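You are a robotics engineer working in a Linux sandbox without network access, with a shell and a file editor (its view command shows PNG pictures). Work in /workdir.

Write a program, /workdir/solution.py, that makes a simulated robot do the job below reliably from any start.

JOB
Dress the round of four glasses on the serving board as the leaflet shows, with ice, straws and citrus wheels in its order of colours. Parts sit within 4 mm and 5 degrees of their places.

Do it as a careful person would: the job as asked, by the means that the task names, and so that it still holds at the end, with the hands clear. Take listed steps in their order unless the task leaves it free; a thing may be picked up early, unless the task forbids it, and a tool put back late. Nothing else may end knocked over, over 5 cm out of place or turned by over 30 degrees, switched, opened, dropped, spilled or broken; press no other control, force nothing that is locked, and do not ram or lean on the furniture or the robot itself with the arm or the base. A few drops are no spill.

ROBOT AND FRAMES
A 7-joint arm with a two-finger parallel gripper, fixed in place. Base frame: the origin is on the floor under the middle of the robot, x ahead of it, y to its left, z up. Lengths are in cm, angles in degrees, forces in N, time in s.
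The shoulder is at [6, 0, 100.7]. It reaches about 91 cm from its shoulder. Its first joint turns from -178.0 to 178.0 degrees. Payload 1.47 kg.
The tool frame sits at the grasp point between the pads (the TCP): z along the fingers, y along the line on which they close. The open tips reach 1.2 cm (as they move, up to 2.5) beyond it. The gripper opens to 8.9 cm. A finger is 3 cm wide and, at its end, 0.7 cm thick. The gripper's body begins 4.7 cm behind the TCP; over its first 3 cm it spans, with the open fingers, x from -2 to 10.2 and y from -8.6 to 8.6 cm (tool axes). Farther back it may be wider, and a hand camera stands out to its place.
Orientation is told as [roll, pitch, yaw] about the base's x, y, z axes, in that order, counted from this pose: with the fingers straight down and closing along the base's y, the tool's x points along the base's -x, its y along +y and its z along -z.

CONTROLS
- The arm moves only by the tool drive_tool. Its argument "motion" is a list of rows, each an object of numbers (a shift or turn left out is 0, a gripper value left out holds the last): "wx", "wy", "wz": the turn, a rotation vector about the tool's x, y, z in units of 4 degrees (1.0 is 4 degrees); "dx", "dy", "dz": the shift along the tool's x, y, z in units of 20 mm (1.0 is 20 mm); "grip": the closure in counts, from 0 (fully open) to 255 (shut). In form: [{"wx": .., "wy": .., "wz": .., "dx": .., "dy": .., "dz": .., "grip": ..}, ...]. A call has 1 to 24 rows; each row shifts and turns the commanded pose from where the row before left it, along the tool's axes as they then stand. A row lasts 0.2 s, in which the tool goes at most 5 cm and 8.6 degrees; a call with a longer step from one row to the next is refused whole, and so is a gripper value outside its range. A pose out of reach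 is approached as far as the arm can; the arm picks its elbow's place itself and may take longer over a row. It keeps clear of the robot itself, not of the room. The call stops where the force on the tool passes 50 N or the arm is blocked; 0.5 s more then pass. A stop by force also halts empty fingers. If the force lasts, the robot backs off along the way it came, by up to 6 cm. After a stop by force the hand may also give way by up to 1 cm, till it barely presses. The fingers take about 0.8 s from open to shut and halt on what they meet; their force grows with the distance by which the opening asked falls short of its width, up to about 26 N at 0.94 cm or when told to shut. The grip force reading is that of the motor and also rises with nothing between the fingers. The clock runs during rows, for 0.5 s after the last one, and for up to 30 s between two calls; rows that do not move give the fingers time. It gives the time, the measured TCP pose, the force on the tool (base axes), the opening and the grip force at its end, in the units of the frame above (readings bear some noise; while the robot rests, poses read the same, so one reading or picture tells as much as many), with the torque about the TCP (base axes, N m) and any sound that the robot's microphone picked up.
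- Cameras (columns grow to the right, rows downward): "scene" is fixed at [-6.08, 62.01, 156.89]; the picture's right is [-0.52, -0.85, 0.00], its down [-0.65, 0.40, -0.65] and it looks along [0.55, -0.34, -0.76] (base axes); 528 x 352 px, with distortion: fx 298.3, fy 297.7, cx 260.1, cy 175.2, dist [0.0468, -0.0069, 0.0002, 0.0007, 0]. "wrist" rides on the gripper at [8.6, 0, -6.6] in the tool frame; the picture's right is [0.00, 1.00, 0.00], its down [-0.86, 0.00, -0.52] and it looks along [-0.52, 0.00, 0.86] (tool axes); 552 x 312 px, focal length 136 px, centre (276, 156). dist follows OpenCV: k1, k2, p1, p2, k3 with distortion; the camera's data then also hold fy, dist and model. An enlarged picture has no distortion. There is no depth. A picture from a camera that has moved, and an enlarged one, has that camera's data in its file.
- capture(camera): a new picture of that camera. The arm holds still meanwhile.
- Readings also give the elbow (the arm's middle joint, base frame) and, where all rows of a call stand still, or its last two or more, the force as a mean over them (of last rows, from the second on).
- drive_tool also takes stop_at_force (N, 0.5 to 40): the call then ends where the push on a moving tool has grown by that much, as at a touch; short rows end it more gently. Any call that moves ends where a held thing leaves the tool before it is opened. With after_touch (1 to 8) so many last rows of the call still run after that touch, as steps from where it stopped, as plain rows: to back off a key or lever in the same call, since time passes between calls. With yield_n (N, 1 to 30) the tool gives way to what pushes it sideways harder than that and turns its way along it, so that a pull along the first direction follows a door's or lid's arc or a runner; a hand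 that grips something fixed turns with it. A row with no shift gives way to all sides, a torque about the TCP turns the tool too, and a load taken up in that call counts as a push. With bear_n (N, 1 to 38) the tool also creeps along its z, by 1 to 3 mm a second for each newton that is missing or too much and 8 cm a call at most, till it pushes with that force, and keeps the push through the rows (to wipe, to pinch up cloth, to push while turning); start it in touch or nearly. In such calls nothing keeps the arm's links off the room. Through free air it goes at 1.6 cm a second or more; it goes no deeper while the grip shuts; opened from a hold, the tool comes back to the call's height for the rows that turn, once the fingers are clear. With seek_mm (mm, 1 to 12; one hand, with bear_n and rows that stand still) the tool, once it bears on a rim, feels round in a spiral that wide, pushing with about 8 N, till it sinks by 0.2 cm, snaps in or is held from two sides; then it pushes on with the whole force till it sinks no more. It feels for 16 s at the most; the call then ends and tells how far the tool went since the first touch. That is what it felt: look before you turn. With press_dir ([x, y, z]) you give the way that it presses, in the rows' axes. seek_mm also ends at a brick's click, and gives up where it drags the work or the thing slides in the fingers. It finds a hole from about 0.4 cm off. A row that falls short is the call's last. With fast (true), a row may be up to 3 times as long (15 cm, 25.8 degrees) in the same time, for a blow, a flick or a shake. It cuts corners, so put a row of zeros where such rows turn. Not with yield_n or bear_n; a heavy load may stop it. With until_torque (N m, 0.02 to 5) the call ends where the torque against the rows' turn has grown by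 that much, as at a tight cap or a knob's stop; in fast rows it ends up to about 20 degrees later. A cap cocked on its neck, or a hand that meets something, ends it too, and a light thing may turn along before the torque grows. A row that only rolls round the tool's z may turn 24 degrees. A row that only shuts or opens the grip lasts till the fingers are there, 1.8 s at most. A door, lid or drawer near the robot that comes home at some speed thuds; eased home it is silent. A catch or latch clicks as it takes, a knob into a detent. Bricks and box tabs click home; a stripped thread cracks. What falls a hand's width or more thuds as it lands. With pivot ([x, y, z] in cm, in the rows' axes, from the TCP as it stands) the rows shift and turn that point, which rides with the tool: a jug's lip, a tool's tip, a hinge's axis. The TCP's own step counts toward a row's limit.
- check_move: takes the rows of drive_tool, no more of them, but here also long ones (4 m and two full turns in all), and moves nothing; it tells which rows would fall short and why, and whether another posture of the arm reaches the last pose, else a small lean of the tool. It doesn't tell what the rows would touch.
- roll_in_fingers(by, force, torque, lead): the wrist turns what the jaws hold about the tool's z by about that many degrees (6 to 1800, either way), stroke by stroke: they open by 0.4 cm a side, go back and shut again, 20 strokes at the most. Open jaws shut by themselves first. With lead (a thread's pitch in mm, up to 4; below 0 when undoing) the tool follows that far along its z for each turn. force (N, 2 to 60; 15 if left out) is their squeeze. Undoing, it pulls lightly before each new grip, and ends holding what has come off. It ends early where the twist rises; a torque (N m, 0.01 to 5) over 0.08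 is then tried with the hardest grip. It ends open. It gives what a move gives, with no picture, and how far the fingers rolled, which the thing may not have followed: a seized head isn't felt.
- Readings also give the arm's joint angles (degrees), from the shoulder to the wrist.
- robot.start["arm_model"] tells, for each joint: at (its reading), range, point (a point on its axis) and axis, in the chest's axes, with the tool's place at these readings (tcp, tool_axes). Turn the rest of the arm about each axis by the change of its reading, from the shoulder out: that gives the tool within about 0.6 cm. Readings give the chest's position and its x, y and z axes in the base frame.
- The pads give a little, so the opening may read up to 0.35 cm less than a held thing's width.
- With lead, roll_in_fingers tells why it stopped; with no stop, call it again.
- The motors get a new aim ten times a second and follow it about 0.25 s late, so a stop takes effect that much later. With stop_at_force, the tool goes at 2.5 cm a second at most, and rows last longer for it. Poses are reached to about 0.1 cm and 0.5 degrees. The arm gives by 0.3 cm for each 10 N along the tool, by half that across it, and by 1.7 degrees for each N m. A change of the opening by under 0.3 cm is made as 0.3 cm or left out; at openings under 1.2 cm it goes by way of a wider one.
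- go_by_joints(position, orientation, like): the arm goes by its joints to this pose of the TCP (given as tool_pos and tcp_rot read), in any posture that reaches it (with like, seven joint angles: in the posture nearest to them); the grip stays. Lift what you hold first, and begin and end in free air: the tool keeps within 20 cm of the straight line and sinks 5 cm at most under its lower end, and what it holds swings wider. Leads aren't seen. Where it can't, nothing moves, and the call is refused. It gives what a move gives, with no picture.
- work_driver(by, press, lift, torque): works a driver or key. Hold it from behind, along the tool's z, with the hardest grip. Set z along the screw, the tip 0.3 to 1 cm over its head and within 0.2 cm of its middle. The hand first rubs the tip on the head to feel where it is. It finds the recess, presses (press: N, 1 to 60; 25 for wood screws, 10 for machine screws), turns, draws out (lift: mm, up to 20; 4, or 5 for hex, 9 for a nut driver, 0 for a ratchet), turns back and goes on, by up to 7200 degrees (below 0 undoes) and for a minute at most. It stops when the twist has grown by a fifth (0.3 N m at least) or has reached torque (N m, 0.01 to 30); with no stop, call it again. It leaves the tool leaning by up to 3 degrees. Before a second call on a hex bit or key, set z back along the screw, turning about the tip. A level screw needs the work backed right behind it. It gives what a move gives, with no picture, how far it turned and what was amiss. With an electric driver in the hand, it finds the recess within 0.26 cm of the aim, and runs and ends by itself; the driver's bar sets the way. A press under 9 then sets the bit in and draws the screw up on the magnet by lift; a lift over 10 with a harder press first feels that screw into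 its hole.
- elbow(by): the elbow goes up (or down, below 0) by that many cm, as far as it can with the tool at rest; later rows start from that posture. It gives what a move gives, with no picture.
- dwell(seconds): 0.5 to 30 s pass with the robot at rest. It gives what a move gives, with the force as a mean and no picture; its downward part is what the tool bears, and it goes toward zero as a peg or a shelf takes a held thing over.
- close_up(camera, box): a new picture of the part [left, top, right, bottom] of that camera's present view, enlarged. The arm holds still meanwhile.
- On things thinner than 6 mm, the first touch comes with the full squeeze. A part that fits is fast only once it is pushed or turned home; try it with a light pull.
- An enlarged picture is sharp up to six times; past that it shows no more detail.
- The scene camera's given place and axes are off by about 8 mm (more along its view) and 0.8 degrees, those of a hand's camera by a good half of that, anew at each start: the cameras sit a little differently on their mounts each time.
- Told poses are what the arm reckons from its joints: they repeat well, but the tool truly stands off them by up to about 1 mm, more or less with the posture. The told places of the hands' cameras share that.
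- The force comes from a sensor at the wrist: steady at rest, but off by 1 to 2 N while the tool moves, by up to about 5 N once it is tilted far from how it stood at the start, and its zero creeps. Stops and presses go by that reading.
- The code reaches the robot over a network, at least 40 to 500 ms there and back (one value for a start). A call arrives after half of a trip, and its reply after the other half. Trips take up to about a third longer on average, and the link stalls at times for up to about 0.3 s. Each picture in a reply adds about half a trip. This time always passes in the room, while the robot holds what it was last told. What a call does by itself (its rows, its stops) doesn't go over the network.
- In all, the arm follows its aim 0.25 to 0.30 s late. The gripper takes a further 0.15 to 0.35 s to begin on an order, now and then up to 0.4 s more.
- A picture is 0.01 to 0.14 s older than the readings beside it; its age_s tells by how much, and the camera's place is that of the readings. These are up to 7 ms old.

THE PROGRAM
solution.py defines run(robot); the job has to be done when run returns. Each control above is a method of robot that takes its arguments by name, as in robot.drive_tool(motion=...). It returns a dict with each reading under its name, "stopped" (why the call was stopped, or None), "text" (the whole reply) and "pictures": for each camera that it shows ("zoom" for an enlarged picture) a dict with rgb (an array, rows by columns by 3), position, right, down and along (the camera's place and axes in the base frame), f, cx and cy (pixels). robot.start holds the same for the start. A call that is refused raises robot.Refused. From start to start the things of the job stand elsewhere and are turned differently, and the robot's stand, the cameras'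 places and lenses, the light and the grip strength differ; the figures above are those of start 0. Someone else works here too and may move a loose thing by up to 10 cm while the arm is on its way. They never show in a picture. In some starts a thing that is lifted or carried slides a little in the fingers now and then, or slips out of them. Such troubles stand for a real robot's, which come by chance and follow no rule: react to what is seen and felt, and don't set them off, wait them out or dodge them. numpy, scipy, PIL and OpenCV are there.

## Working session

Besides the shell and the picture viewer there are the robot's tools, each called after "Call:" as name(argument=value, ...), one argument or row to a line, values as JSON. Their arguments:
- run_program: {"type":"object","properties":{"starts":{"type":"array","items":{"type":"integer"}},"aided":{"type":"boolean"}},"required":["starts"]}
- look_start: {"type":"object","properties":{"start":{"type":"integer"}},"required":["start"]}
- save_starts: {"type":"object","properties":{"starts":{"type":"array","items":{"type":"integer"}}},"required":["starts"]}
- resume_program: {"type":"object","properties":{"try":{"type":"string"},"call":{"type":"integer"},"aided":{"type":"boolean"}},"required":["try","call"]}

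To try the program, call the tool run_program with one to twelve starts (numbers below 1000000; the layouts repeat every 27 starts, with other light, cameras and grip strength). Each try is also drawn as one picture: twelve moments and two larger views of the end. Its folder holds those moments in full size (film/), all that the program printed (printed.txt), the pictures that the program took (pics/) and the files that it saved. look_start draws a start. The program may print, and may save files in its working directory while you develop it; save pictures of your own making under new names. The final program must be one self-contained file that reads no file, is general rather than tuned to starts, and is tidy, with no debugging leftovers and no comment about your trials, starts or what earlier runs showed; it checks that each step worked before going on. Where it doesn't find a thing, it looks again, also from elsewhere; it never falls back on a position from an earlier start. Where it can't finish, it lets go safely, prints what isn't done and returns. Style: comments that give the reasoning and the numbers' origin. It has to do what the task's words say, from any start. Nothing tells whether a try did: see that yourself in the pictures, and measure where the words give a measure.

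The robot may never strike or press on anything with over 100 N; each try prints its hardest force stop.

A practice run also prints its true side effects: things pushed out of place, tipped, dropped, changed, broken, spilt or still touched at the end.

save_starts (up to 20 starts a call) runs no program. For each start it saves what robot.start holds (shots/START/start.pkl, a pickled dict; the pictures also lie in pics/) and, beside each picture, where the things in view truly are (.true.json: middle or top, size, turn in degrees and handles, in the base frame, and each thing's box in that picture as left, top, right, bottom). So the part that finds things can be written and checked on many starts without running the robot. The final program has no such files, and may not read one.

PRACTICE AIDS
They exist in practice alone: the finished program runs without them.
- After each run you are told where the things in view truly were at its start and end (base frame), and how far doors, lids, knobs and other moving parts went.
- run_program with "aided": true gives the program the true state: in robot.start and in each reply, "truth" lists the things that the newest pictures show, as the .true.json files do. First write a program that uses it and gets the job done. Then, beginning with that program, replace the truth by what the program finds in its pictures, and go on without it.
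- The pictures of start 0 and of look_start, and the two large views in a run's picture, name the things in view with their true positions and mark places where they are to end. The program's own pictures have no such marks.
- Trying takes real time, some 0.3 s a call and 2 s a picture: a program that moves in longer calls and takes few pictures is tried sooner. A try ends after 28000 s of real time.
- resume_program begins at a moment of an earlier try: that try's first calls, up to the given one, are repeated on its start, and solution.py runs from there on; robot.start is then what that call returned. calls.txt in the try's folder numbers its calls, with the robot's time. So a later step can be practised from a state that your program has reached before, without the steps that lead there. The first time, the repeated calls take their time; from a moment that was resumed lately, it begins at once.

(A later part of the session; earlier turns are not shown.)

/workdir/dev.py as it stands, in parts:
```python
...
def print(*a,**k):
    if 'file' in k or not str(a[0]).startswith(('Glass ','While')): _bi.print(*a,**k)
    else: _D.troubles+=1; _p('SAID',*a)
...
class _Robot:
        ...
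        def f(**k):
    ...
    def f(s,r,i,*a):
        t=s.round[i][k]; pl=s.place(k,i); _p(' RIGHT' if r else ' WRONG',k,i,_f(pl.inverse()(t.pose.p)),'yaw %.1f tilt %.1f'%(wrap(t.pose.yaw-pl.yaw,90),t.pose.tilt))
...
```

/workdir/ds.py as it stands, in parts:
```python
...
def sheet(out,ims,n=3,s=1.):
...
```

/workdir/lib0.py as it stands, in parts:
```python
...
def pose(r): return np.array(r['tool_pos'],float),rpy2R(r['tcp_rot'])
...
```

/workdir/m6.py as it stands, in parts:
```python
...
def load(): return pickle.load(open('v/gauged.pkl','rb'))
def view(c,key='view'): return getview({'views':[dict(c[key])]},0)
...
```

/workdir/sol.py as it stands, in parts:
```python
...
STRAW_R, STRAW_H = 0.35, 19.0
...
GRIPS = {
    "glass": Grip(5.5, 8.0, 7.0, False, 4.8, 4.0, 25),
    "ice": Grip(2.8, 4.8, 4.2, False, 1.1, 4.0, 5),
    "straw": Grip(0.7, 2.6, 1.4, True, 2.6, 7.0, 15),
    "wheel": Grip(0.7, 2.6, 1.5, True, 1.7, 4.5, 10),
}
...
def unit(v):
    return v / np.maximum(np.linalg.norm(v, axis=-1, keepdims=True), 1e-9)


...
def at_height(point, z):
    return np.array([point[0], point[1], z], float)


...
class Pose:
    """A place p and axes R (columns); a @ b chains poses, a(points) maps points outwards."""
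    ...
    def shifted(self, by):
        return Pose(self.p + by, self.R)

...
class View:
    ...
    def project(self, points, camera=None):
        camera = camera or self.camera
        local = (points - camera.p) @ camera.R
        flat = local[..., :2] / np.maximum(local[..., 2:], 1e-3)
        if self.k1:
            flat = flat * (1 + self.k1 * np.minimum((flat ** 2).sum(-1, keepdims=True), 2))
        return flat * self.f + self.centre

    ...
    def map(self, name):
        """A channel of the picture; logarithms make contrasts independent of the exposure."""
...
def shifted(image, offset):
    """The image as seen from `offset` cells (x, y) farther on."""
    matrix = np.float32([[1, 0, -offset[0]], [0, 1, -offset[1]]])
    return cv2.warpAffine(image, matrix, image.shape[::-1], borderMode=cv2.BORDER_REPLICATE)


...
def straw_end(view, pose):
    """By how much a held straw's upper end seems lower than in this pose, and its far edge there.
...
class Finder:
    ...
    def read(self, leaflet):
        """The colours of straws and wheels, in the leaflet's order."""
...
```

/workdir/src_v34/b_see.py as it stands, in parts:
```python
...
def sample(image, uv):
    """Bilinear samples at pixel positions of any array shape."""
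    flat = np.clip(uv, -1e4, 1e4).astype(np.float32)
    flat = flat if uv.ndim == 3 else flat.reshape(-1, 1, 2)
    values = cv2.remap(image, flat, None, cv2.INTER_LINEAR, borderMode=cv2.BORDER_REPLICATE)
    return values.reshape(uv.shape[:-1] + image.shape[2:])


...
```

```bash
cd /workdir && cat m6.py t31.py pv.py && cat src/a_head.py
```

```text
# collect gauged straw regards: view, pose before, truth
from pv import *
import re,os
def collect():
    out=[]
    for r in sorted(glob.glob('runs/029*/data.pkl')+glob.glob('runs/03*/data.pkl')):
        D=pickle.load(open(r,'rb')); log=open(r.replace('data.pkl','log.txt')).read(); seen=set(); prev=None
        gauge={int(a) for a in re.findall(r'\[(\d+) p\d+ \d+s\]  lower rest',log)}
        for k,c in enumerate(D['cases']):
            v=c['views'][-1]; d=D['views'][v]
            if c['kind']=='straw' and c['ctx']=='regard' and v not in seen:
                seen.add(v); T=Pose(*d['tool']); P=Pose(*c['out'])
                t=min([t for t in d['truth'] if 'straw' in t['name']],key=lambda t:apart(t['centre'],P.p),default=None)
                if d['n']-1 in gauge and prev is not None and t is not None:
                    rims=[c2 for c2 in D['cases'][:k] if c2['ctx']=='find_rim' and len(c2['views'])==1][-1]; tr=min([t for t in D['views'][rims['views'][0]]['truth'] if 'glass' in t['name']],key=lambda t:apart(t['centre'],rims['out'][0]))
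                    nxt=re.search(r'\[(\d+) p\d+ \d+s\]  (RIGHT|WRONG) straw \d ([^\n]*)',log[log.index('[%d p'%(d['n']-1)):])
                    out.append(dict(run=r.split('/')[1],v=v,view={k:x for k,x in d.items() if k!='V'},before=prev[0],view0={k:x for k,x in prev[1].items() if k!='V'},start=c['pose'],out=c['out'],colour=c['a'][0],true=t,rimerr=rims['out'][0]-tr['centre'],result=nxt and (nxt[2],nxt[3])))
                prev=((T.inverse()@P).p,(T.inverse()@P).R),d
    pickle.dump(out,open('v/gauged.pkl','wb'))
def load(): return pickle.load(open('v/gauged.pkl','rb'))
def view(c,key='view'): return getview({'views':[dict(c[key])]},0)
if __name__=='__main__': collect()
from m6 import *
C=load(); rows=[]
for c in C:
    T=Pose(*c['view']['tool']); x=unit(T.R[:,0]*[1,1,0]); A=T@Pose(*c['before']); Bp=Pose(*c['out']); foot=Bp([0,0,-19])
    true=2*(np.array(c['true']['centre'])+c['rimerr']*[1,1,0])-foot
    rows.append([(A.p-true)@x,(Bp.p-true)@x,(Bp.p-A.p)@x,c['result'] and c['result'][0]=='RIGHT' or 0]); c['row']=rows[-1]
R=np.array(rows,float); print(len(R),'A',R[:,0].mean().round(2),R[:,0].std().round(2),'B',R[:,1].mean().round(2),R[:,1].std().round(2),'upd',R[:,2].mean().round(2),R[:,2].std().round(2))
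for lo,hi in (-9,-.3),(-.3,-.15),(-.15,0),(0,.15),(.15,.3),(.3,.45),(.45,9):
    m=(R[:,2]>=lo)&(R[:,2]<hi); print('update',lo,hi,m.sum(),'A %.2f B %.2f right %.2f'%(R[m,0].mean(),R[m,1].mean(),R[m,3].mean()))
import collections
G=collections.defaultdict(list)
for c in C: G[c['run']].append(c['row']); G[c['colour']].append(c['row'])
for k,v in sorted(G.items()): v=np.array(v,float); print(k.ljust(12),len(v),'A %.2f±%.2f B %.2f±%.2f upd %.2f±%.2f right %.2f'%(v[:,0].mean(),v[:,0].std(),v[:,1].mean(),v[:,1].std(),v[:,2].mean(),v[:,2].std(),v[:,3].mean()))
from sol import *
from ds import sheet
import pickle,glob
def loadrun(name):
    D=pickle.load(open(glob.glob(f'runs/{name}/data.pkl')[0],'rb')); return D
def getview(D,i):
    d=D['views'][i]
    if 'V' not in d:
        p=dict(d['pic']); p['rgb']=cv2.imdecode(p['png'],1); v=View(p,d['mount']); d['V']=v
        if d['tool'] is not None and 'dist' not in p:
            v.fingers=finger_mask(v,Pose(*d['tool']),d['width'])
    return d['V']
def dots(v,uv,k=1,col=(0,255,0),im=None):
    if im is None: im=np.ascontiguousarray(cv2.resize(v.rgb,None,fx=k,fy=k,interpolation=cv2.INTER_CUBIC))
    for p in uv: cv2.circle(im,tuple(np.round(((np.clip(p,-999,2000)+.5)*k-.5)*16).astype(int)),14,col,-1,cv2.LINE_AA,4)
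    return im
def model(v,kind,pose):
    if kind=='glass': return v.project(pose(circle(RIM_R,40)[0]))
    if kind=='ice': uv,n,u=block_outline(v,block_edges(.5),pose,True); u=u|block_outline(v,block_edges(.5),pose,False)[2]; return uv[u]
    if kind=='straw': uv,n,u,_=cylinder_outline(v,pose.p,pose.axis,STRAW_R,STRAW_H,np.linspace(0,19,20)); return uv[u]
    if kind=='wheel': a=pose.R[:,1]; uv,n,u,_=cylinder_outline(v,pose.p+a*WHEEL_T/2,a,WHEEL_R,WHEEL_T,np.linspace(.2,.5,4)); return uv[u]
    if kind=='board': return v.project(pose(board_edges()[0]))
def show(D,i,k=1):
    v=getview(D,i); im=dots(v,[],k)
    if v.fingers is not None:
        for c in cv2.findContours(np.uint8(v.fingers),cv2.RETR_LIST,cv2.CHAIN_APPROX_SIMPLE)[0]: cv2.polylines(im,[np.int32(c*k)],True,(0,160,255),1)
    last={}
    for c in D['cases']:
        if i in c['views'] and (c['kind'] not in last or np.nanmean(c['sup'])>np.nanmean(last[c['kind']]['sup'])): last[c['kind']]=c
    for c in last.values():
        dots(v,model(v,c['kind'],Pose(*c['pose'])),k,(255,0,0),im); dots(v,model(v,c['kind'],Pose(*c['out'])),k,(0,255,0),im)
    cv2.putText(im,str(i),(3,14),0,.5,(255,255,0),1); return im
if __name__=='__main__':
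    import sys
    ims=[]
    for a in sys.argv[1:]:
        if 'start' in a: D=loadrun(a)
        else: ims.append(show(D,int(a)))
    sheet('v/a.png',ims,3 if len(ims)>4 else 2,1 if len(ims)>4 else 1.4)
"""Dress a round of four highball glasses on the serving board, as the leaflet shows.

The steps follow the leaflet: glasses into the recesses, an ice block into each glass, a straw
behind each block, the citrus wheels onto the rims.  Everything is measured with the wrist camera,
whose mounting error is first calibrated on the board.  Each part is measured where it stands, again
in the fingers, and again where it was put; what is off is put right before the next step.

Lengths are in cm and angles in degrees.  The board's frame has x along the row of recesses, to the
right for someone who faces the brass plate, and y away from the plate.
"""
import itertools
from collections import Counter, namedtuple

import cv2
import numpy as np
from scipy.spatial.transform import Rotation

# ---------------------------------------------------------------------------------------------
# The things of the job (sizes measured on the parts)
# ---------------------------------------------------------------------------------------------
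TABLE_GUESS = 74.0          # usual table height; only the first guess for the calibration
MAT = 0.6                   # thickness of the bar mat, on which glasses and ice may stand
BOARD = np.array([35.0, 9.1, 2.2])
RECESS_R, RECESS_DEPTH, PITCH = 2.9, 1.0, 8.5
GLASS_R, GLASS_H, GLASS_FLOOR = 2.75, 13.5, 1.2
RIM_R = 2.65                # middle line of the 2 mm wall
ICE_W, ICE_H, ICE_ROUNDING = 2.8, 8.8, 0.2
STRAW_R, STRAW_H = 0.35, 19.0
WHEEL_R, WHEEL_T = 2.4, 0.7
WHEEL_HANG = 0.6            # a wheel's middle hangs this far under the edge that carries it
LEAFLET = np.array([42.2, 30.3])
LEAFLET_SLOPE, LEAFLET_FOOT = 60.3, 0.4

# Hues as angles in the plane of log(red / green) and log(green / blue): on the parts, and in print.
HUES = {"green": 134.0, "yellow": 85.0, "orange": 59.0, "blue": -131.0}
STRAW_INKS = {"green": 128.0, "yellow": 58.0, "orange": 12.0, "blue": -95.0}
WHEEL_INKS = {"green": 101.0, "yellow": 81.0, "orange": 52.0, None: None}

# Places, from the leaflet's view from above, scaled by the board's length; (x, y) from the middle
# of each recess.  The ice is drawn 0.1 in front of the middle; it is set nearer to the straw, so that
# a straw that creeps up to it is still in its own place.
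ICE_AT = np.array([0.0, -0.02])
STRAW_AT = np.array([0.0, 1.95])
WHEEL_AT = np.array([2.62, 0.0])

OPEN = 8.88                 # the gripper at 0 counts; it is shut at 255
UP = np.array([0.0, 0.0, 1.0])

# How each kind of part is held.
#   width: of the part;  opening, release: of the fingers as they come and go
#   tender: it bears only a light grip
#   depth: how far the pads reach over it, and so also how far it can slide and still be held
#   lift: what frees it from its seat;  lean: that of the fingers at which the camera sees it best
Grip = namedtuple("Grip", "width opening release tender depth lift lean")
GRIPS = {
    "glass": Grip(5.5, 8.0, 7.0, False, 4.8, 4.0, 25),
    "ice": Grip(2.8, 4.8, 4.2, False, 1.1, 4.0, 5),
    "straw": Grip(0.7, 2.6, 1.4, True, 2.6, 7.0, 15),
    "wheel": Grip(0.7, 2.6, 1.5, True, 1.7, 4.5, 10),
}


class Trouble(Exception):
    """A step did not work out; the text says what was seen or felt."""


# ---------------------------------------------------------------------------------------------
# Geometry
# ---------------------------------------------------------------------------------------------
def unit(v):
    return v / np.maximum(np.linalg.norm(v, axis=-1, keepdims=True), 1e-9)


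def heading(angle):
    """The level unit vector at this angle from the base's x."""
    a = np.radians(angle)
    return np.stack([np.cos(a), np.sin(a), np.zeros_like(a)], -1)


def bearing(v):
    return np.degrees(np.arctan2(v[..., 1], v[..., 0]))


def wrap(angle, period=360.0):
    return (angle + period / 2) % period - period / 2


def at_height(point, z):
    return np.array([point[0], point[1], z], float)


def apart(a, b):
    """Distance seen from above."""
    return float(np.hypot(a[0] - b[0], a[1] - b[1]))


def turn(rotvec):
    """Rotation matrix for a rotation vector in degrees."""
    return cv2.Rodrigues(np.radians(np.asarray(rotvec, float)))[0]


def turn_of(matrix):
    return Rotation.from_matrix(matrix).as_rotvec(degrees=True)


def angle_between(a, b):
    return float(np.degrees(np.arccos(np.clip(unit(a) @ unit(b), -1, 1))))


def swing(a, b):
    """The shortest rotation that takes direction a to direction b."""
    return turn(unit(np.cross(a, b)) * angle_between(a, b))


class Pose:
    """A place p and axes R (columns); a @ b chains poses, a(points) maps points outwards."""

    def __init__(self, p, R=None):
        self.p = np.array(p, float)
        self.R = np.eye(3) if R is None else R

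    def __matmul__(self, other):
        return Pose(self(other.p), self.R @ other.R)

    def __call__(self, points):
        return np.asarray(points, float) @ self.R.T + self.p

    def inverse(self):
        return Pose(-self.R.T @ self.p, self.R.T)

    def shifted(self, by):
        return Pose(self.p + by, self.R)

    def lifted_to(self, z):
        return Pose(at_height(self.p, z), self.R)

    def nudged(self, x):
        """Moved by x[:3] and turned by x[3:6] (degrees), both along its own axes."""
        return self @ Pose(x[:3], turn(x[3:6]))

    @property
    def axis(self):
        return self.R[:, 2]

    @property
    def yaw(self):
        return float(bearing(self.R[:, 0]))

    @property
    def tilt(self):
        return angle_between(self.axis, UP)


def upright(point, yaw=0.0):
    return Pose(point, turn(UP * yaw))
```

```bash
cd /workdir && cat > t32.py <<'E'
from m6 import *
import sys
C=load()
def row(c):
    T=Pose(*c['view']['tool']); x=unit(T.R[:,0]*[1,1,0]); A=T@Pose(*c['before']); Bp=Pose(*c['out']); foot=Bp([0,0,-19])
    true=2*(np.array(c['true']['centre'])+c['rimerr']*[1,1,0])-foot
    return A,Bp,true,x
def crop(c,k=3):
    v=view(c); A,Bp,true,x=row(c)
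    uv=v.project(A.p[None])[0]; w=45
    l,t=int(uv[0]-w),int(uv[1]-w)
    im=cv2.getRectSubPix(v.rgb.astype(np.float32),(2*w,2*w),(float(l+w-.5),float(t+w-.5)))
    im=np.uint8(np.clip((im/255)**0.6*255,0,255)); im=np.ascontiguousarray(cv2.resize(im,None,fx=k,fy=k,interpolation=cv2.INTER_CUBIC))
    for P,col in (A,(255,0,0)),(Bp,(0,255,0)),(Pose(at_height(true,A.p[2]),A.R),(255,255,255)):
        s,e=straw_end(v,P); aside=unit(np.cross(P.p-v.camera.p,P.axis)); e=P.p+STRAW_R*np.cross(P.axis,aside)
        q=(v.project(np.array([e+aside*.5,e+aside*.7]))-[l,t]+.5)*k-.5
        cv2.line(im,tuple(np.int32(q[0])),tuple(np.int32(q[1])),col,1)
    cv2.putText(im,'%s %s %.2f'%(c['run'],c['colour'][0],(Bp.p-A.p)@x),(2,12),0,.4,(255,255,0),1)
    return im
if __name__=='__main__':
    lo,hi=map(float,sys.argv[1:3]); sel=[c for c in C if lo<=(row(c)[1].p-row(c)[0].p)@row(c)[3]<hi]
    n=int(sys.argv[3]); sel=sel[::max(1,len(sel)//n)][:n]
    sheet('v/a.png',[crop(c) for c in sel],5,1)
E
python t32.py .3 9 20
```

```text
(no output)
```

View /workdir/v/a.png

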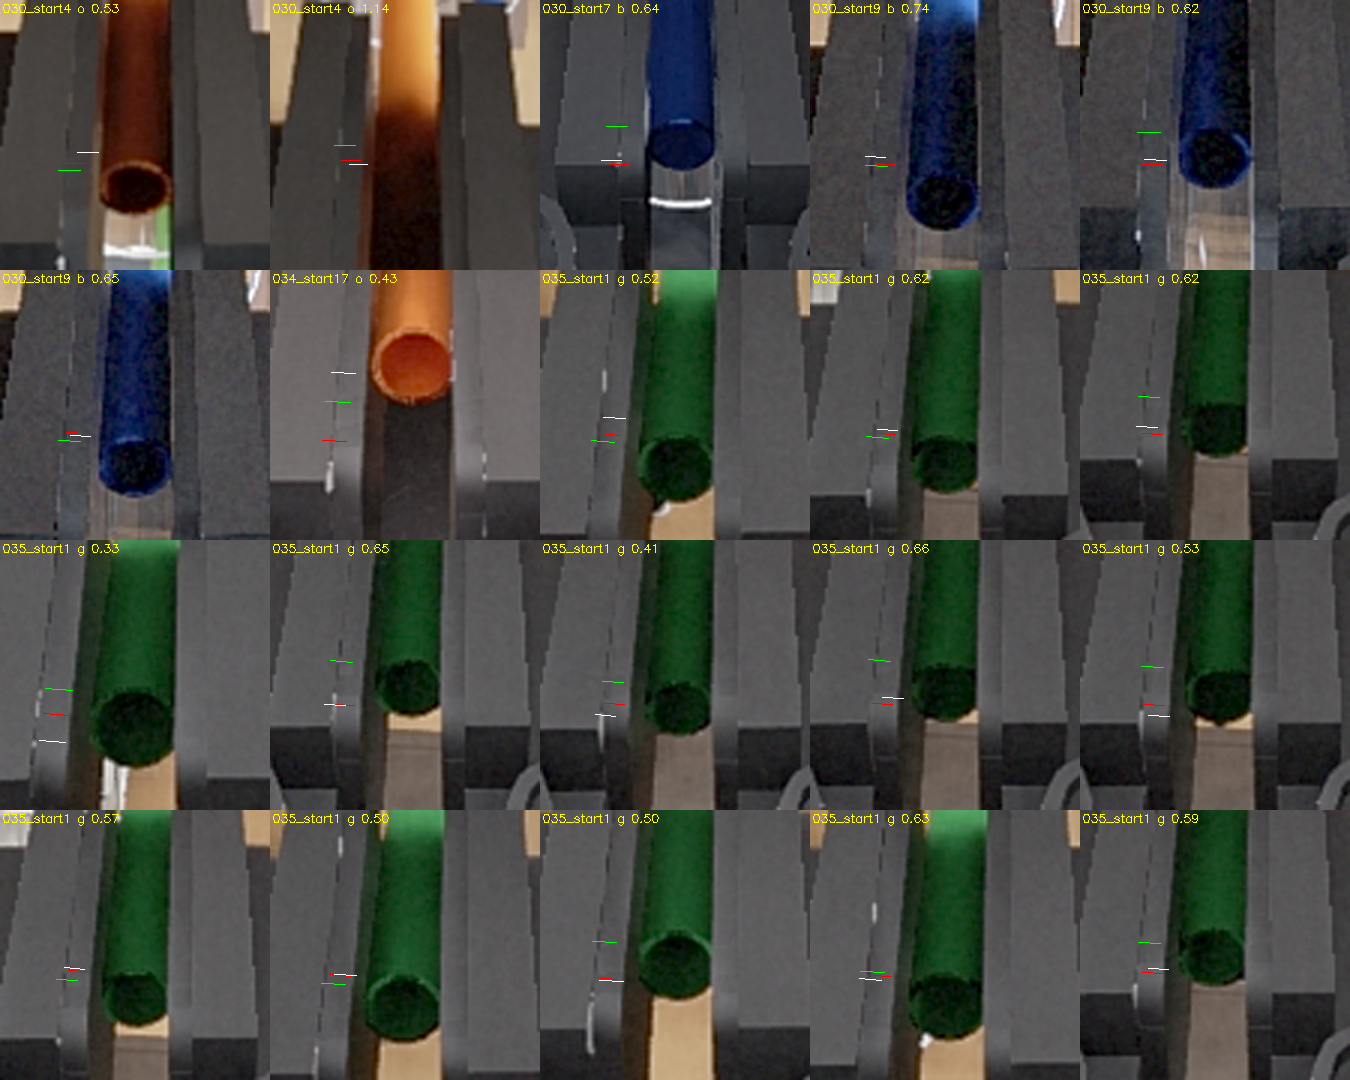

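```bash
cd /workdir && grep -n "colours" src/b_see.py | head; sed -n 1,110p src/b_see.py; cat > t33.py <<'E'
from t32 import *
np.set_printoptions(linewidth=200,precision=2,suppress=True)
sel=[c for c in C if .3<=(row(c)[1].p-row(c)[0].p)@row(c)[3]]
for c in sel[3],sel[8],sel[13]:
    v=view(c); A,pose,true,x=row(c)
    aside = unit(np.cross(pose.p - v.camera.p, pose.axis))
    slides, offsets = np.arange(-1.5, 1.0, 0.1), np.linspace(-0.2, 0.2, 9)
    edges = pose.p + STRAW_R * np.cross(pose.axis, aside) - slides[:, None] * pose.axis
    uv=v.project(edges[:, None] + offsets[:, None] * aside)
    print(c['run'],c['colour'])
    print(np.c_[slides,sample(v.rgb,uv).mean(1),np.linalg.norm(np.diff(sample(v.colours,uv)),axis=-1).max(1)])
E
python t33.py
```

```text
18:        self.colours = np.log(cv2.GaussianBlur(self.rgb, (0, 0), 0.6) + 20)
52:            r, g, b = cv2.split(self.colours)
224:def unlike(colours, colour, brightness=0.3):
225:    """Distance between logarithmic colours, in which brightness counts for less than hue."""
226:    gap = colours - colour
430:    """The straws' and wheels' colours from left to right, from the picture of the finished round.
438:        return sample(view.colours, view.project(page(np.stack([x + xs, y + ys, 0 * xs], -1))))
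442:    def ink(colours):
444:        chroma = -np.diff((colours - paper).reshape(-1, 3), axis=1)


# ---------------------------------------------------------------------------------------------
# Pictures and the fitting of outlines to them
# ---------------------------------------------------------------------------------------------
class View:
    """A picture with its camera; `told` is the camera pose that the robot reported."""

    def __init__(self, picture, mount=np.zeros(6)):
        self.rgb = np.asarray(picture["rgb"], np.float32)
        axes = np.stack([picture[k] for k in ("right", "down", "along")], 1)
        self.told = Pose(picture["position"], Rotation.from_matrix(axes).as_matrix())
        self.camera = self.told.nudged(mount)
        self.f = float(picture["f"])
        # The told centre counts from the picture's edge, array indices from a pixel's middle.
        self.centre = np.array([picture["cx"], picture["cy"]], float) - 0.5
        self.k1 = float(picture["dist"][0]) if "dist" in picture else 0.0
        self.colours = np.log(cv2.GaussianBlur(self.rgb, (0, 0), 0.6) + 20)
        self.maps = {}
        self.fingers = None

    def project(self, points, camera=None):
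        camera = camera or self.camera
        local = (points - camera.p) @ camera.R
        flat = local[..., :2] / np.maximum(local[..., 2:], 1e-3)
        if self.k1:
            flat = flat * (1 + self.k1 * np.minimum((flat ** 2).sum(-1, keepdims=True), 2))
        return flat * self.f + self.centre

    def inside(self, uv, margin=2):
        h, w = self.rgb.shape[:2]
        return ((uv[..., 0] > margin) & (uv[..., 0] < w - 1 - margin)
                & (uv[..., 1] > margin) & (uv[..., 1] < h - 1 - margin))

    def clear(self, uv):
        """Whether these pixels show the room rather than the fingers."""
        free = np.ones(uv.shape[:-1], bool)
        if self.fingers is not None:
            free = sample(self.fingers, uv) < 0.5
        return free

    def ray(self, uv):
        flat = (np.asarray(uv, float) - self.centre) / self.f
        return unit(np.concatenate([flat, np.ones_like(flat[..., :1])], -1) @ self.camera.R.T)

    def pixels_per_cm(self, point):
        return self.f / max((point - self.camera.p) @ self.camera.axis, 1.0)

    def map(self, name):
        """A channel of the picture; logarithms make contrasts independent of the exposure."""
        if name not in self.maps:
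            r, g, b = cv2.split(self.colours)
            self.maps[name] = {"light": (r + g + b) / 3, "red": r - g, "blue": b,
                               "pale": b - r, "icy": b - r / 2}[name]
        return self.maps[name]


def sample(image, uv):
    """Bilinear samples at pixel positions of any array shape."""
    flat = np.clip(uv, -1e4, 1e4).astype(np.float32)
    flat = flat if uv.ndim == 3 else flat.reshape(-1, 1, 2)
    values = cv2.remap(image, flat, None, cv2.INTER_LINEAR, borderMode=cv2.BORDER_REPLICATE)
    return values.reshape(uv.shape[:-1] + image.shape[2:])


def plan_grid(frame, xs, ys, z):
    """Points of a level grid in a frame, at height z; rows run along y."""
    x, y = np.meshgrid(xs, ys)
    points = frame(np.stack([x, y, np.zeros_like(x)], -1))
    points[..., 2] = z
    return points


class Area:
    """A rectangle of the table, given by its spans along the x and y of a level frame."""

    def __init__(self, frame, x_span, y_span):
        self.frame, self.x_span, self.y_span = frame, x_span, y_span

    def grid(self, cell, z):
        return plan_grid(self.frame, np.arange(*self.x_span, cell), np.arange(*self.y_span, cell), z)

    def holds(self, point):
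        x, y, _ = self.frame.inverse()(point)
        return self.x_span[0] <= x <= self.x_span[1] and self.y_span[0] <= y <= self.y_span[1]


def around(point, radius):
    return Area(upright(point), (-radius, radius), (-radius, radius))


def peaks(score, count, spacing):
    """Row, column and value of the highest peaks that lie at least `spacing` cells apart."""
    score = score.astype(np.float32)
    found = []
    for _ in range(count):
        row, col = np.unravel_index(np.argmax(score), score.shape)
        found.append((row, col, float(score[row, col])))
        cv2.circle(score, (int(col), int(row)), int(spacing), -1e9, -1)
    return found


def circle(radius, count=48):
    """Points of a circle in the xy plane, and their outward directions."""
    out = heading(np.arange(count) * 360.0 / count)
    return out * radius, out


def rectangle(length, width, step, inset):
    """Points on the sides of a rectangle in the xy plane, and their outward directions."""
030_start9 blue
[[ -1.5  111.35  91.52  78.02   0.26]
 [ -1.4   90.78  74.77  63.94   0.25]
 [ -1.3  102.28  82.55  67.12   0.28]
 [ -1.2   83.71  68.68  57.56   0.25]
 [ -1.1   76.89  63.8   55.57   0.21]
 [ -1.    49.09  43.74  40.63   0.15]
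 [ -0.9   51.78  46.61  46.45   0.12]
 [ -0.8   52.38  48.61  47.4    0.09]
 [ -0.7   16.09  15.86  20.54   0.34]
 [ -0.6    0.43   1.19   7.54   0.67]
 [ -0.5    0.88   0.99   3.45   0.34]
 [ -0.4    0.4    0.98   2.4    0.29]
 [ -0.3    1.23   1.06   2.29   0.22]
 [ -0.2    1.05   1.69   5.37   0.44]
 [ -0.1    1.19   2.19  13.35   0.5 ]
 [  0.     2.57   4.89  19.09   0.65]
 [  0.1    2.92   6.    18.97   0.68]
 [  0.2    1.67   3.7   16.6    0.69]
 [  0.3    2.47   4.86  17.25   0.65]
 [  0.4    2.36   4.26  16.31   0.63]
 [  0.5    2.29   3.87  15.49   0.6 ]
 [  0.6    1.79   3.37  14.25   0.59]
 [  0.7    2.29   3.87  14.8    0.6 ]
 [  0.8    1.13   2.63  14.     0.63]
 [  0.9    1.9    4.44  15.02   0.58]]
035_start1 green
[[-1.5  53.08 44.34 38.78  0.18]
 [-1.4  51.81 43.46 37.82  0.18]
 [-1.3  48.98 40.7  34.19  0.2 ]
 [-1.2  50.57 41.38 34.89  0.2 ]
 [-1.1  51.02 41.46 35.39  0.21]
 [-1.   51.28 41.04 34.99  0.21]
 [-0.9  51.58 41.37 34.92  0.21]
 [-0.8  53.75 43.61 37.29  0.2 ]
 [-0.7  51.67 41.83 35.4   0.2 ]
 [-0.6  17.2  19.3  10.87  0.44]
 [-0.5   2.75  9.73  2.79  0.53]
 [-0.4   1.86  8.37  2.25  0.58]
 [-0.3   0.8   6.59  1.33  0.53]
 [-0.2   1.38  6.41  2.24  0.4 ]
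 [-0.1   1.12  4.43  1.23  0.36]
 [ 0.    1.11  7.62  1.33  0.53]
 [ 0.1   6.63 26.73  8.95  0.87]
 [ 0.2   4.41 28.25  6.97  0.94]
 [ 0.3   3.71 27.29  6.4   0.97]
 [ 0.4   3.88 27.14  6.35  0.98]
 [ 0.5   4.25 27.45  6.89  0.95]
 [ 0.6   4.27 27.21  6.84  0.94]
 [ 0.7   3.63 26.02  6.02  0.94]
 [ 0.8   4.14 26.07  6.    0.96]
 [ 0.9   4.23 25.94  6.35  0.95]]
035_start1 green
[[-1.5  51.84 43.   36.94  0.18]
 [-1.4  51.59 42.2  36.45  0.18]
 [-1.3  51.02 41.   34.56  0.21]
 [-1.2  50.8  40.99 34.6   0.21]
 [-1.1  47.94 37.71 31.34  0.22]
 [-1.   49.22 39.13 32.53  0.21]
 [-0.9  44.16 34.57 28.24  0.22]
 [-0.8  53.2  42.95 35.71  0.22]
 [-0.7  41.28 35.95 26.01  0.29]
 [-0.6   2.36  6.35  1.15  0.45]
 [-0.5   1.14  5.84  1.46  0.37]
 [-0.4   0.59  5.22  0.72  0.49]
 [-0.3   1.    6.33  1.99  0.42]
 [-0.2   0.83  4.42  0.91  0.33]
 [-0.1   0.37  4.39  0.75  0.35]
 [ 0.    3.57 17.13  4.67  0.64]
 [ 0.1   3.59 24.31  5.67  0.89]
 [ 0.2   3.43 24.3   5.57  0.92]
 [ 0.3   3.63 24.    5.4   0.92]
 [ 0.4   3.16 22.91  4.72  0.91]
 [ 0.5   2.52 22.    4.87  0.88]
 [ 0.6   3.73 22.65  5.47  0.88]
 [ 0.7   3.16 22.03  4.67  0.88]
 [ 0.8   3.22 21.72  4.4   0.93]
 [ 0.9   2.45 21.83  4.11  0.91]]
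```

```bash
cd /workdir && python m6.py && cat > t32.py <<'E'
from m6 import *
import sys
C=load()
def row(c):
    T=Pose(*c['view']['tool']); x=unit(T.R[:,0]*[1,1,0]); A=T@Pose(*c['before']); Bp=Pose(*c['out']); foot=Bp([0,0,-19])
    A=A.shifted(A.axis*(Bp.p[2]-A.p[2]))
    true=2*(np.array(c['true']['centre'])+c['rimerr']*[1,1,0])-foot
    return A,Bp,at_height(true,A.p[2]),x
def end2(view, pose):
    aside = unit(np.cross(pose.p - view.camera.p, pose.axis))
    slides, offsets = np.arange(-1.5, GRIPS["straw"].depth, 0.05), np.linspace(-0.15, 0.15, 7)
    edges = pose.p + STRAW_R * np.cross(pose.axis, aside) - slides[:, None] * pose.axis
    rgb = cv2.blur(sample(view.rgb, view.project(edges[:, None] + offsets[:, None] * aside)).mean(1),(1,2))
    like = (rgb.max(1) - rgb.min(1) > 0.55 * rgb.max(1)) | (rgb.max(1) < 10)
    first = np.argmin(np.cumsum(like - 0.5))+1
    first = min(first,len(slides)-1)
    return slides[first], edges[first]
def top_by(f,v,pose):
    slide, edge = f(v, pose); sight = unit(edge - v.camera.p) @ pose.R
    return pose([slide * sight[0] / sight[2], 0, 0]) if sight[2]<-.5 else pose.p
def crop(c,k=3):
    v=view(c); A,Bp,true,x=row(c)
    uv=v.project(A.p[None])[0]; w=45
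    l,t=int(uv[0]-w),int(uv[1]-w+20)
    im=cv2.getRectSubPix(v.rgb.astype(np.float32),(2*w,2*w),(float(l+w-.5),float(t+w-.5)))
    im=np.uint8(np.clip((im/255)**0.6*255,0,255)); im=np.ascontiguousarray(cv2.resize(im,None,fx=k,fy=k,interpolation=cv2.INTER_CUBIC))
    for j,(p,col) in enumerate([(A.p,(255,0,0)),(top_by(end2,v,A),(0,255,0)),(true,(255,255,255))]):
        aside=unit(np.cross(p-v.camera.p,A.axis)); e=p+STRAW_R*np.cross(A.axis,aside)
        q=(v.project(np.array([e+aside*(.4+.2*j),e+aside*(.6+.2*j)]))-[l,t]+.5)*k-.5
        cv2.line(im,tuple(np.int32(q[0])),tuple(np.int32(q[1])),col,2)
    cv2.putText(im,'%s %s %.2f t%.2f'%(c['run'],c['colour'][0],(top_by(end2,v,A)-A.p)@x,(true-A.p)@x),(2,12),0,.4,(255,255,0),1)
    return im
if __name__=='__main__':
    R=[]
    for c in C:
        v=view(c); A,Bp,true,x=row(c)
        R.append([(A.p-true)@x,(top_by(straw_end,v,A)-true)@x,(top_by(end2,v,A)-true)@x])
    R=np.array(R); print(len(R),R.mean(0).round(2),R.std(0).round(2),np.median(R,0).round(2),(np.abs(R-np.median(R,0))>.3).sum(0))
    bad=np.argsort(-np.abs(R[:,2]-np.median(R[:,2])))[:20]
    sheet('v/a.png',[crop(C[i]) for i in bad],5,1)
E
python t32.py
```

```text
223 [-0.07 -0.06 -0.12] [0.21 0.28 0.24] [-0.1  -0.09 -0.08] [20 31 18]
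```

View /workdir/v/a.png

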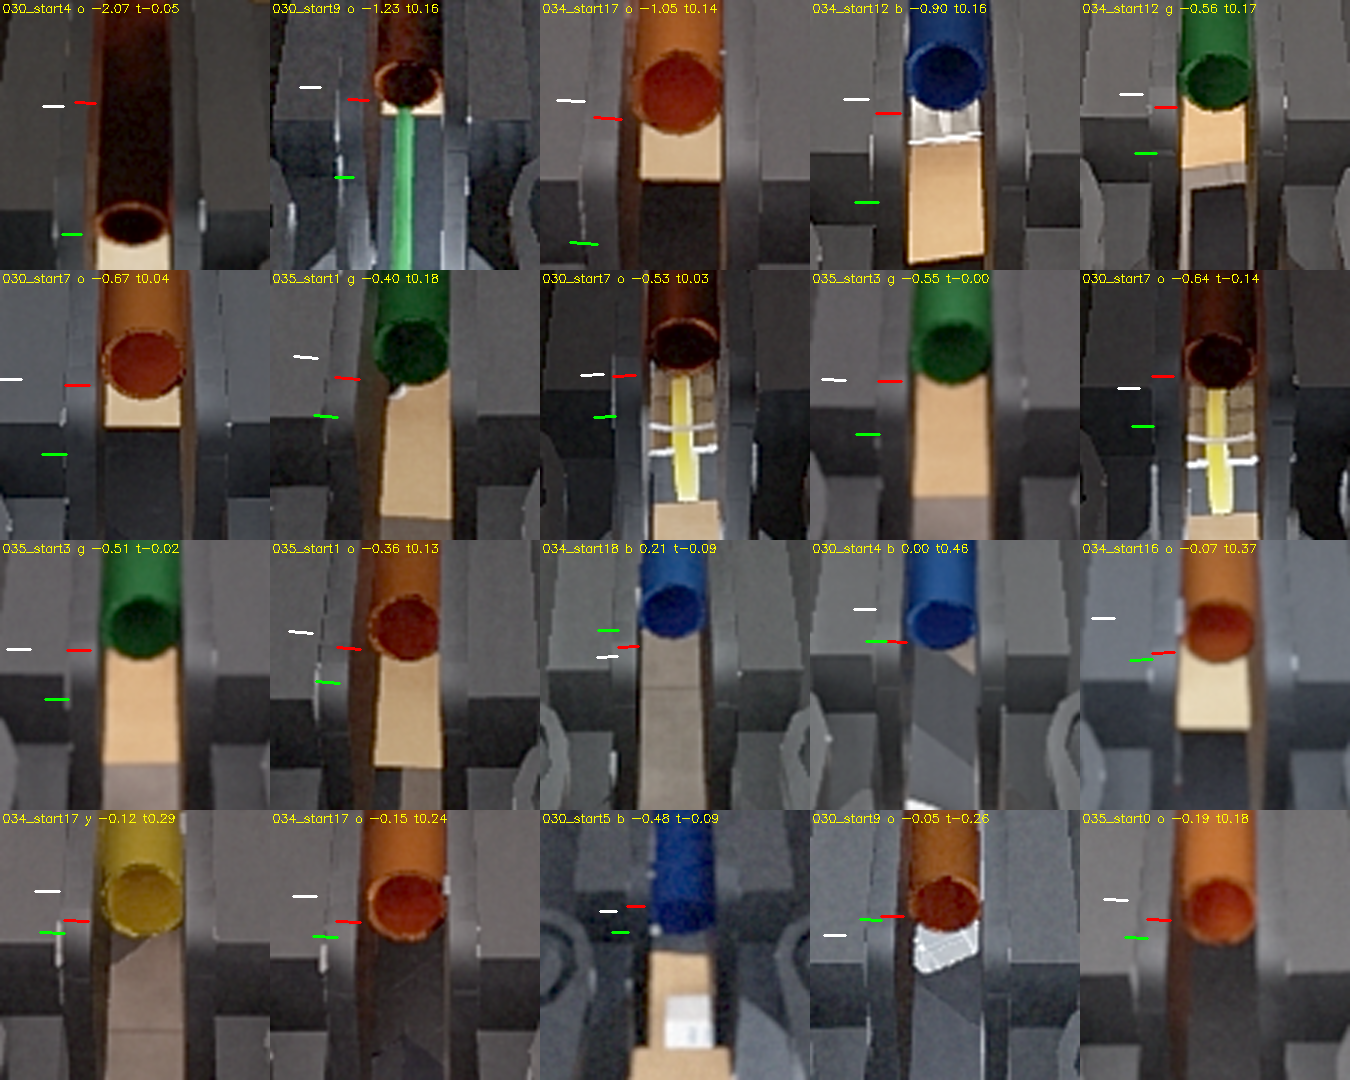

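```bash
cd /workdir && python - <<'E'
import re
s=open('t32.py').read()
a=s.index('def end2'); b=s.index('def top_by')
s=s[:a]+'''P=dict(sat=.7,dark=10,w=.7,off=.2)
def end2(view, pose):
    aside = unit(np.cross(pose.p - view.camera.p, pose.axis))
    slides, offsets = np.arange(-1.5, GRIPS["straw"].depth, 0.05), np.linspace(-P['off'], P['off'], 9)
    edges = pose.p + STRAW_R * np.cross(pose.axis, aside) - slides[:, None] * pose.axis
    rgb = cv2.blur(sample(view.rgb, view.project(edges[:, None] + offsets[:, None] * aside)),(2,2))
    like = ((rgb.min(2) < (1-P['sat']) * rgb.max(2)) | (rgb.max(2) < P['dark'])).mean(1)
    first = np.argmin(np.cumsum(like - P['w']))
    first = min(first,len(slides)-1)
    return slides[first], edges[first]
'''+s[b:]
s=s[:s.index("if __name__")]+'''if __name__=='__main__':
    V=[view(c) for c in C]; RR=[row(c) for c in C]
    def ev(f): return np.array([(top_by(f,v,A)-true)@x for v,(A,_,true,x) in zip(V,RR)])
    def pr(n,e): m=np.median(e); print(n,'med %.2f sd %.2f mad %.2f >.2: %d >.3: %d'%(m,e.std(),1.48*np.median(abs(e-m)),(abs(e-m)>.2).sum(),(abs(e-m)>.3).sum()))
    pr('A',np.array([(A.p-true)@x for A,_,true,x in RR])); pr('old',ev(straw_end))
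    P0=dict(P)
    for k,vals in dict(sat=[.6,.65,.7,.75,.8],dark=[6,10,15,20],w=[.4,.5,.6,.7,.8],off=[.1,.15,.25]).items():
        for val in vals: P.update(P0); P[k]=val; pr((k,val),ev(end2))
    P.update(P0); e=ev(end2)
    bad=np.argsort(-np.abs(e-np.median(e)))[:20]
    sheet('v/a.png',[crop(C[i]) for i in bad],5,1)
'''
open('t32.py','w').write(s)
E
python t32.py
```

```text
A med -0.10 sd 0.21 mad 0.14 >.2: 51 >.3: 20
old med -0.09 sd 0.28 mad 0.15 >.2: 53 >.3: 31
('sat', 0.6) med -0.08 sd 0.19 mad 0.13 >.2: 28 >.3: 10
('sat', 0.65) med -0.08 sd 0.20 mad 0.13 >.2: 30 >.3: 9
('sat', 0.7) med -0.06 sd 0.38 mad 0.14 >.2: 45 >.3: 21
('sat', 0.75) med -0.03 sd 0.54 mad 0.17 >.2: 57 >.3: 42
('sat', 0.8) med -0.01 sd 0.58 mad 0.19 >.2: 70 >.3: 49
('dark', 6) med -0.05 sd 0.38 mad 0.14 >.2: 45 >.3: 21
('dark', 10) med -0.06 sd 0.38 mad 0.14 >.2: 45 >.3: 21
('dark', 15) med -0.06 sd 0.38 mad 0.14 >.2: 44 >.3: 22
('dark', 20) med -0.06 sd 0.42 mad 0.15 >.2: 53 >.3: 32
('w', 0.4) med -0.10 sd 0.28 mad 0.14 >.2: 33 >.3: 13
('w', 0.5) med -0.08 sd 0.33 mad 0.15 >.2: 32 >.3: 18
('w', 0.6) med -0.07 sd 0.35 mad 0.14 >.2: 38 >.3: 19
('w', 0.7) med -0.06 sd 0.38 mad 0.14 >.2: 45 >.3: 21
('w', 0.8) med -0.03 sd 0.40 mad 0.15 >.2: 43 >.3: 25
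('off', 0.1) med -0.09 sd 0.38 mad 0.14 >.2: 40 >.3: 23
('off', 0.15) med -0.08 sd 0.40 mad 0.14 >.2: 39 >.3: 24
('off', 0.25) med -0.02 sd 0.37 mad 0.14 >.2: 41 >.3: 23
```

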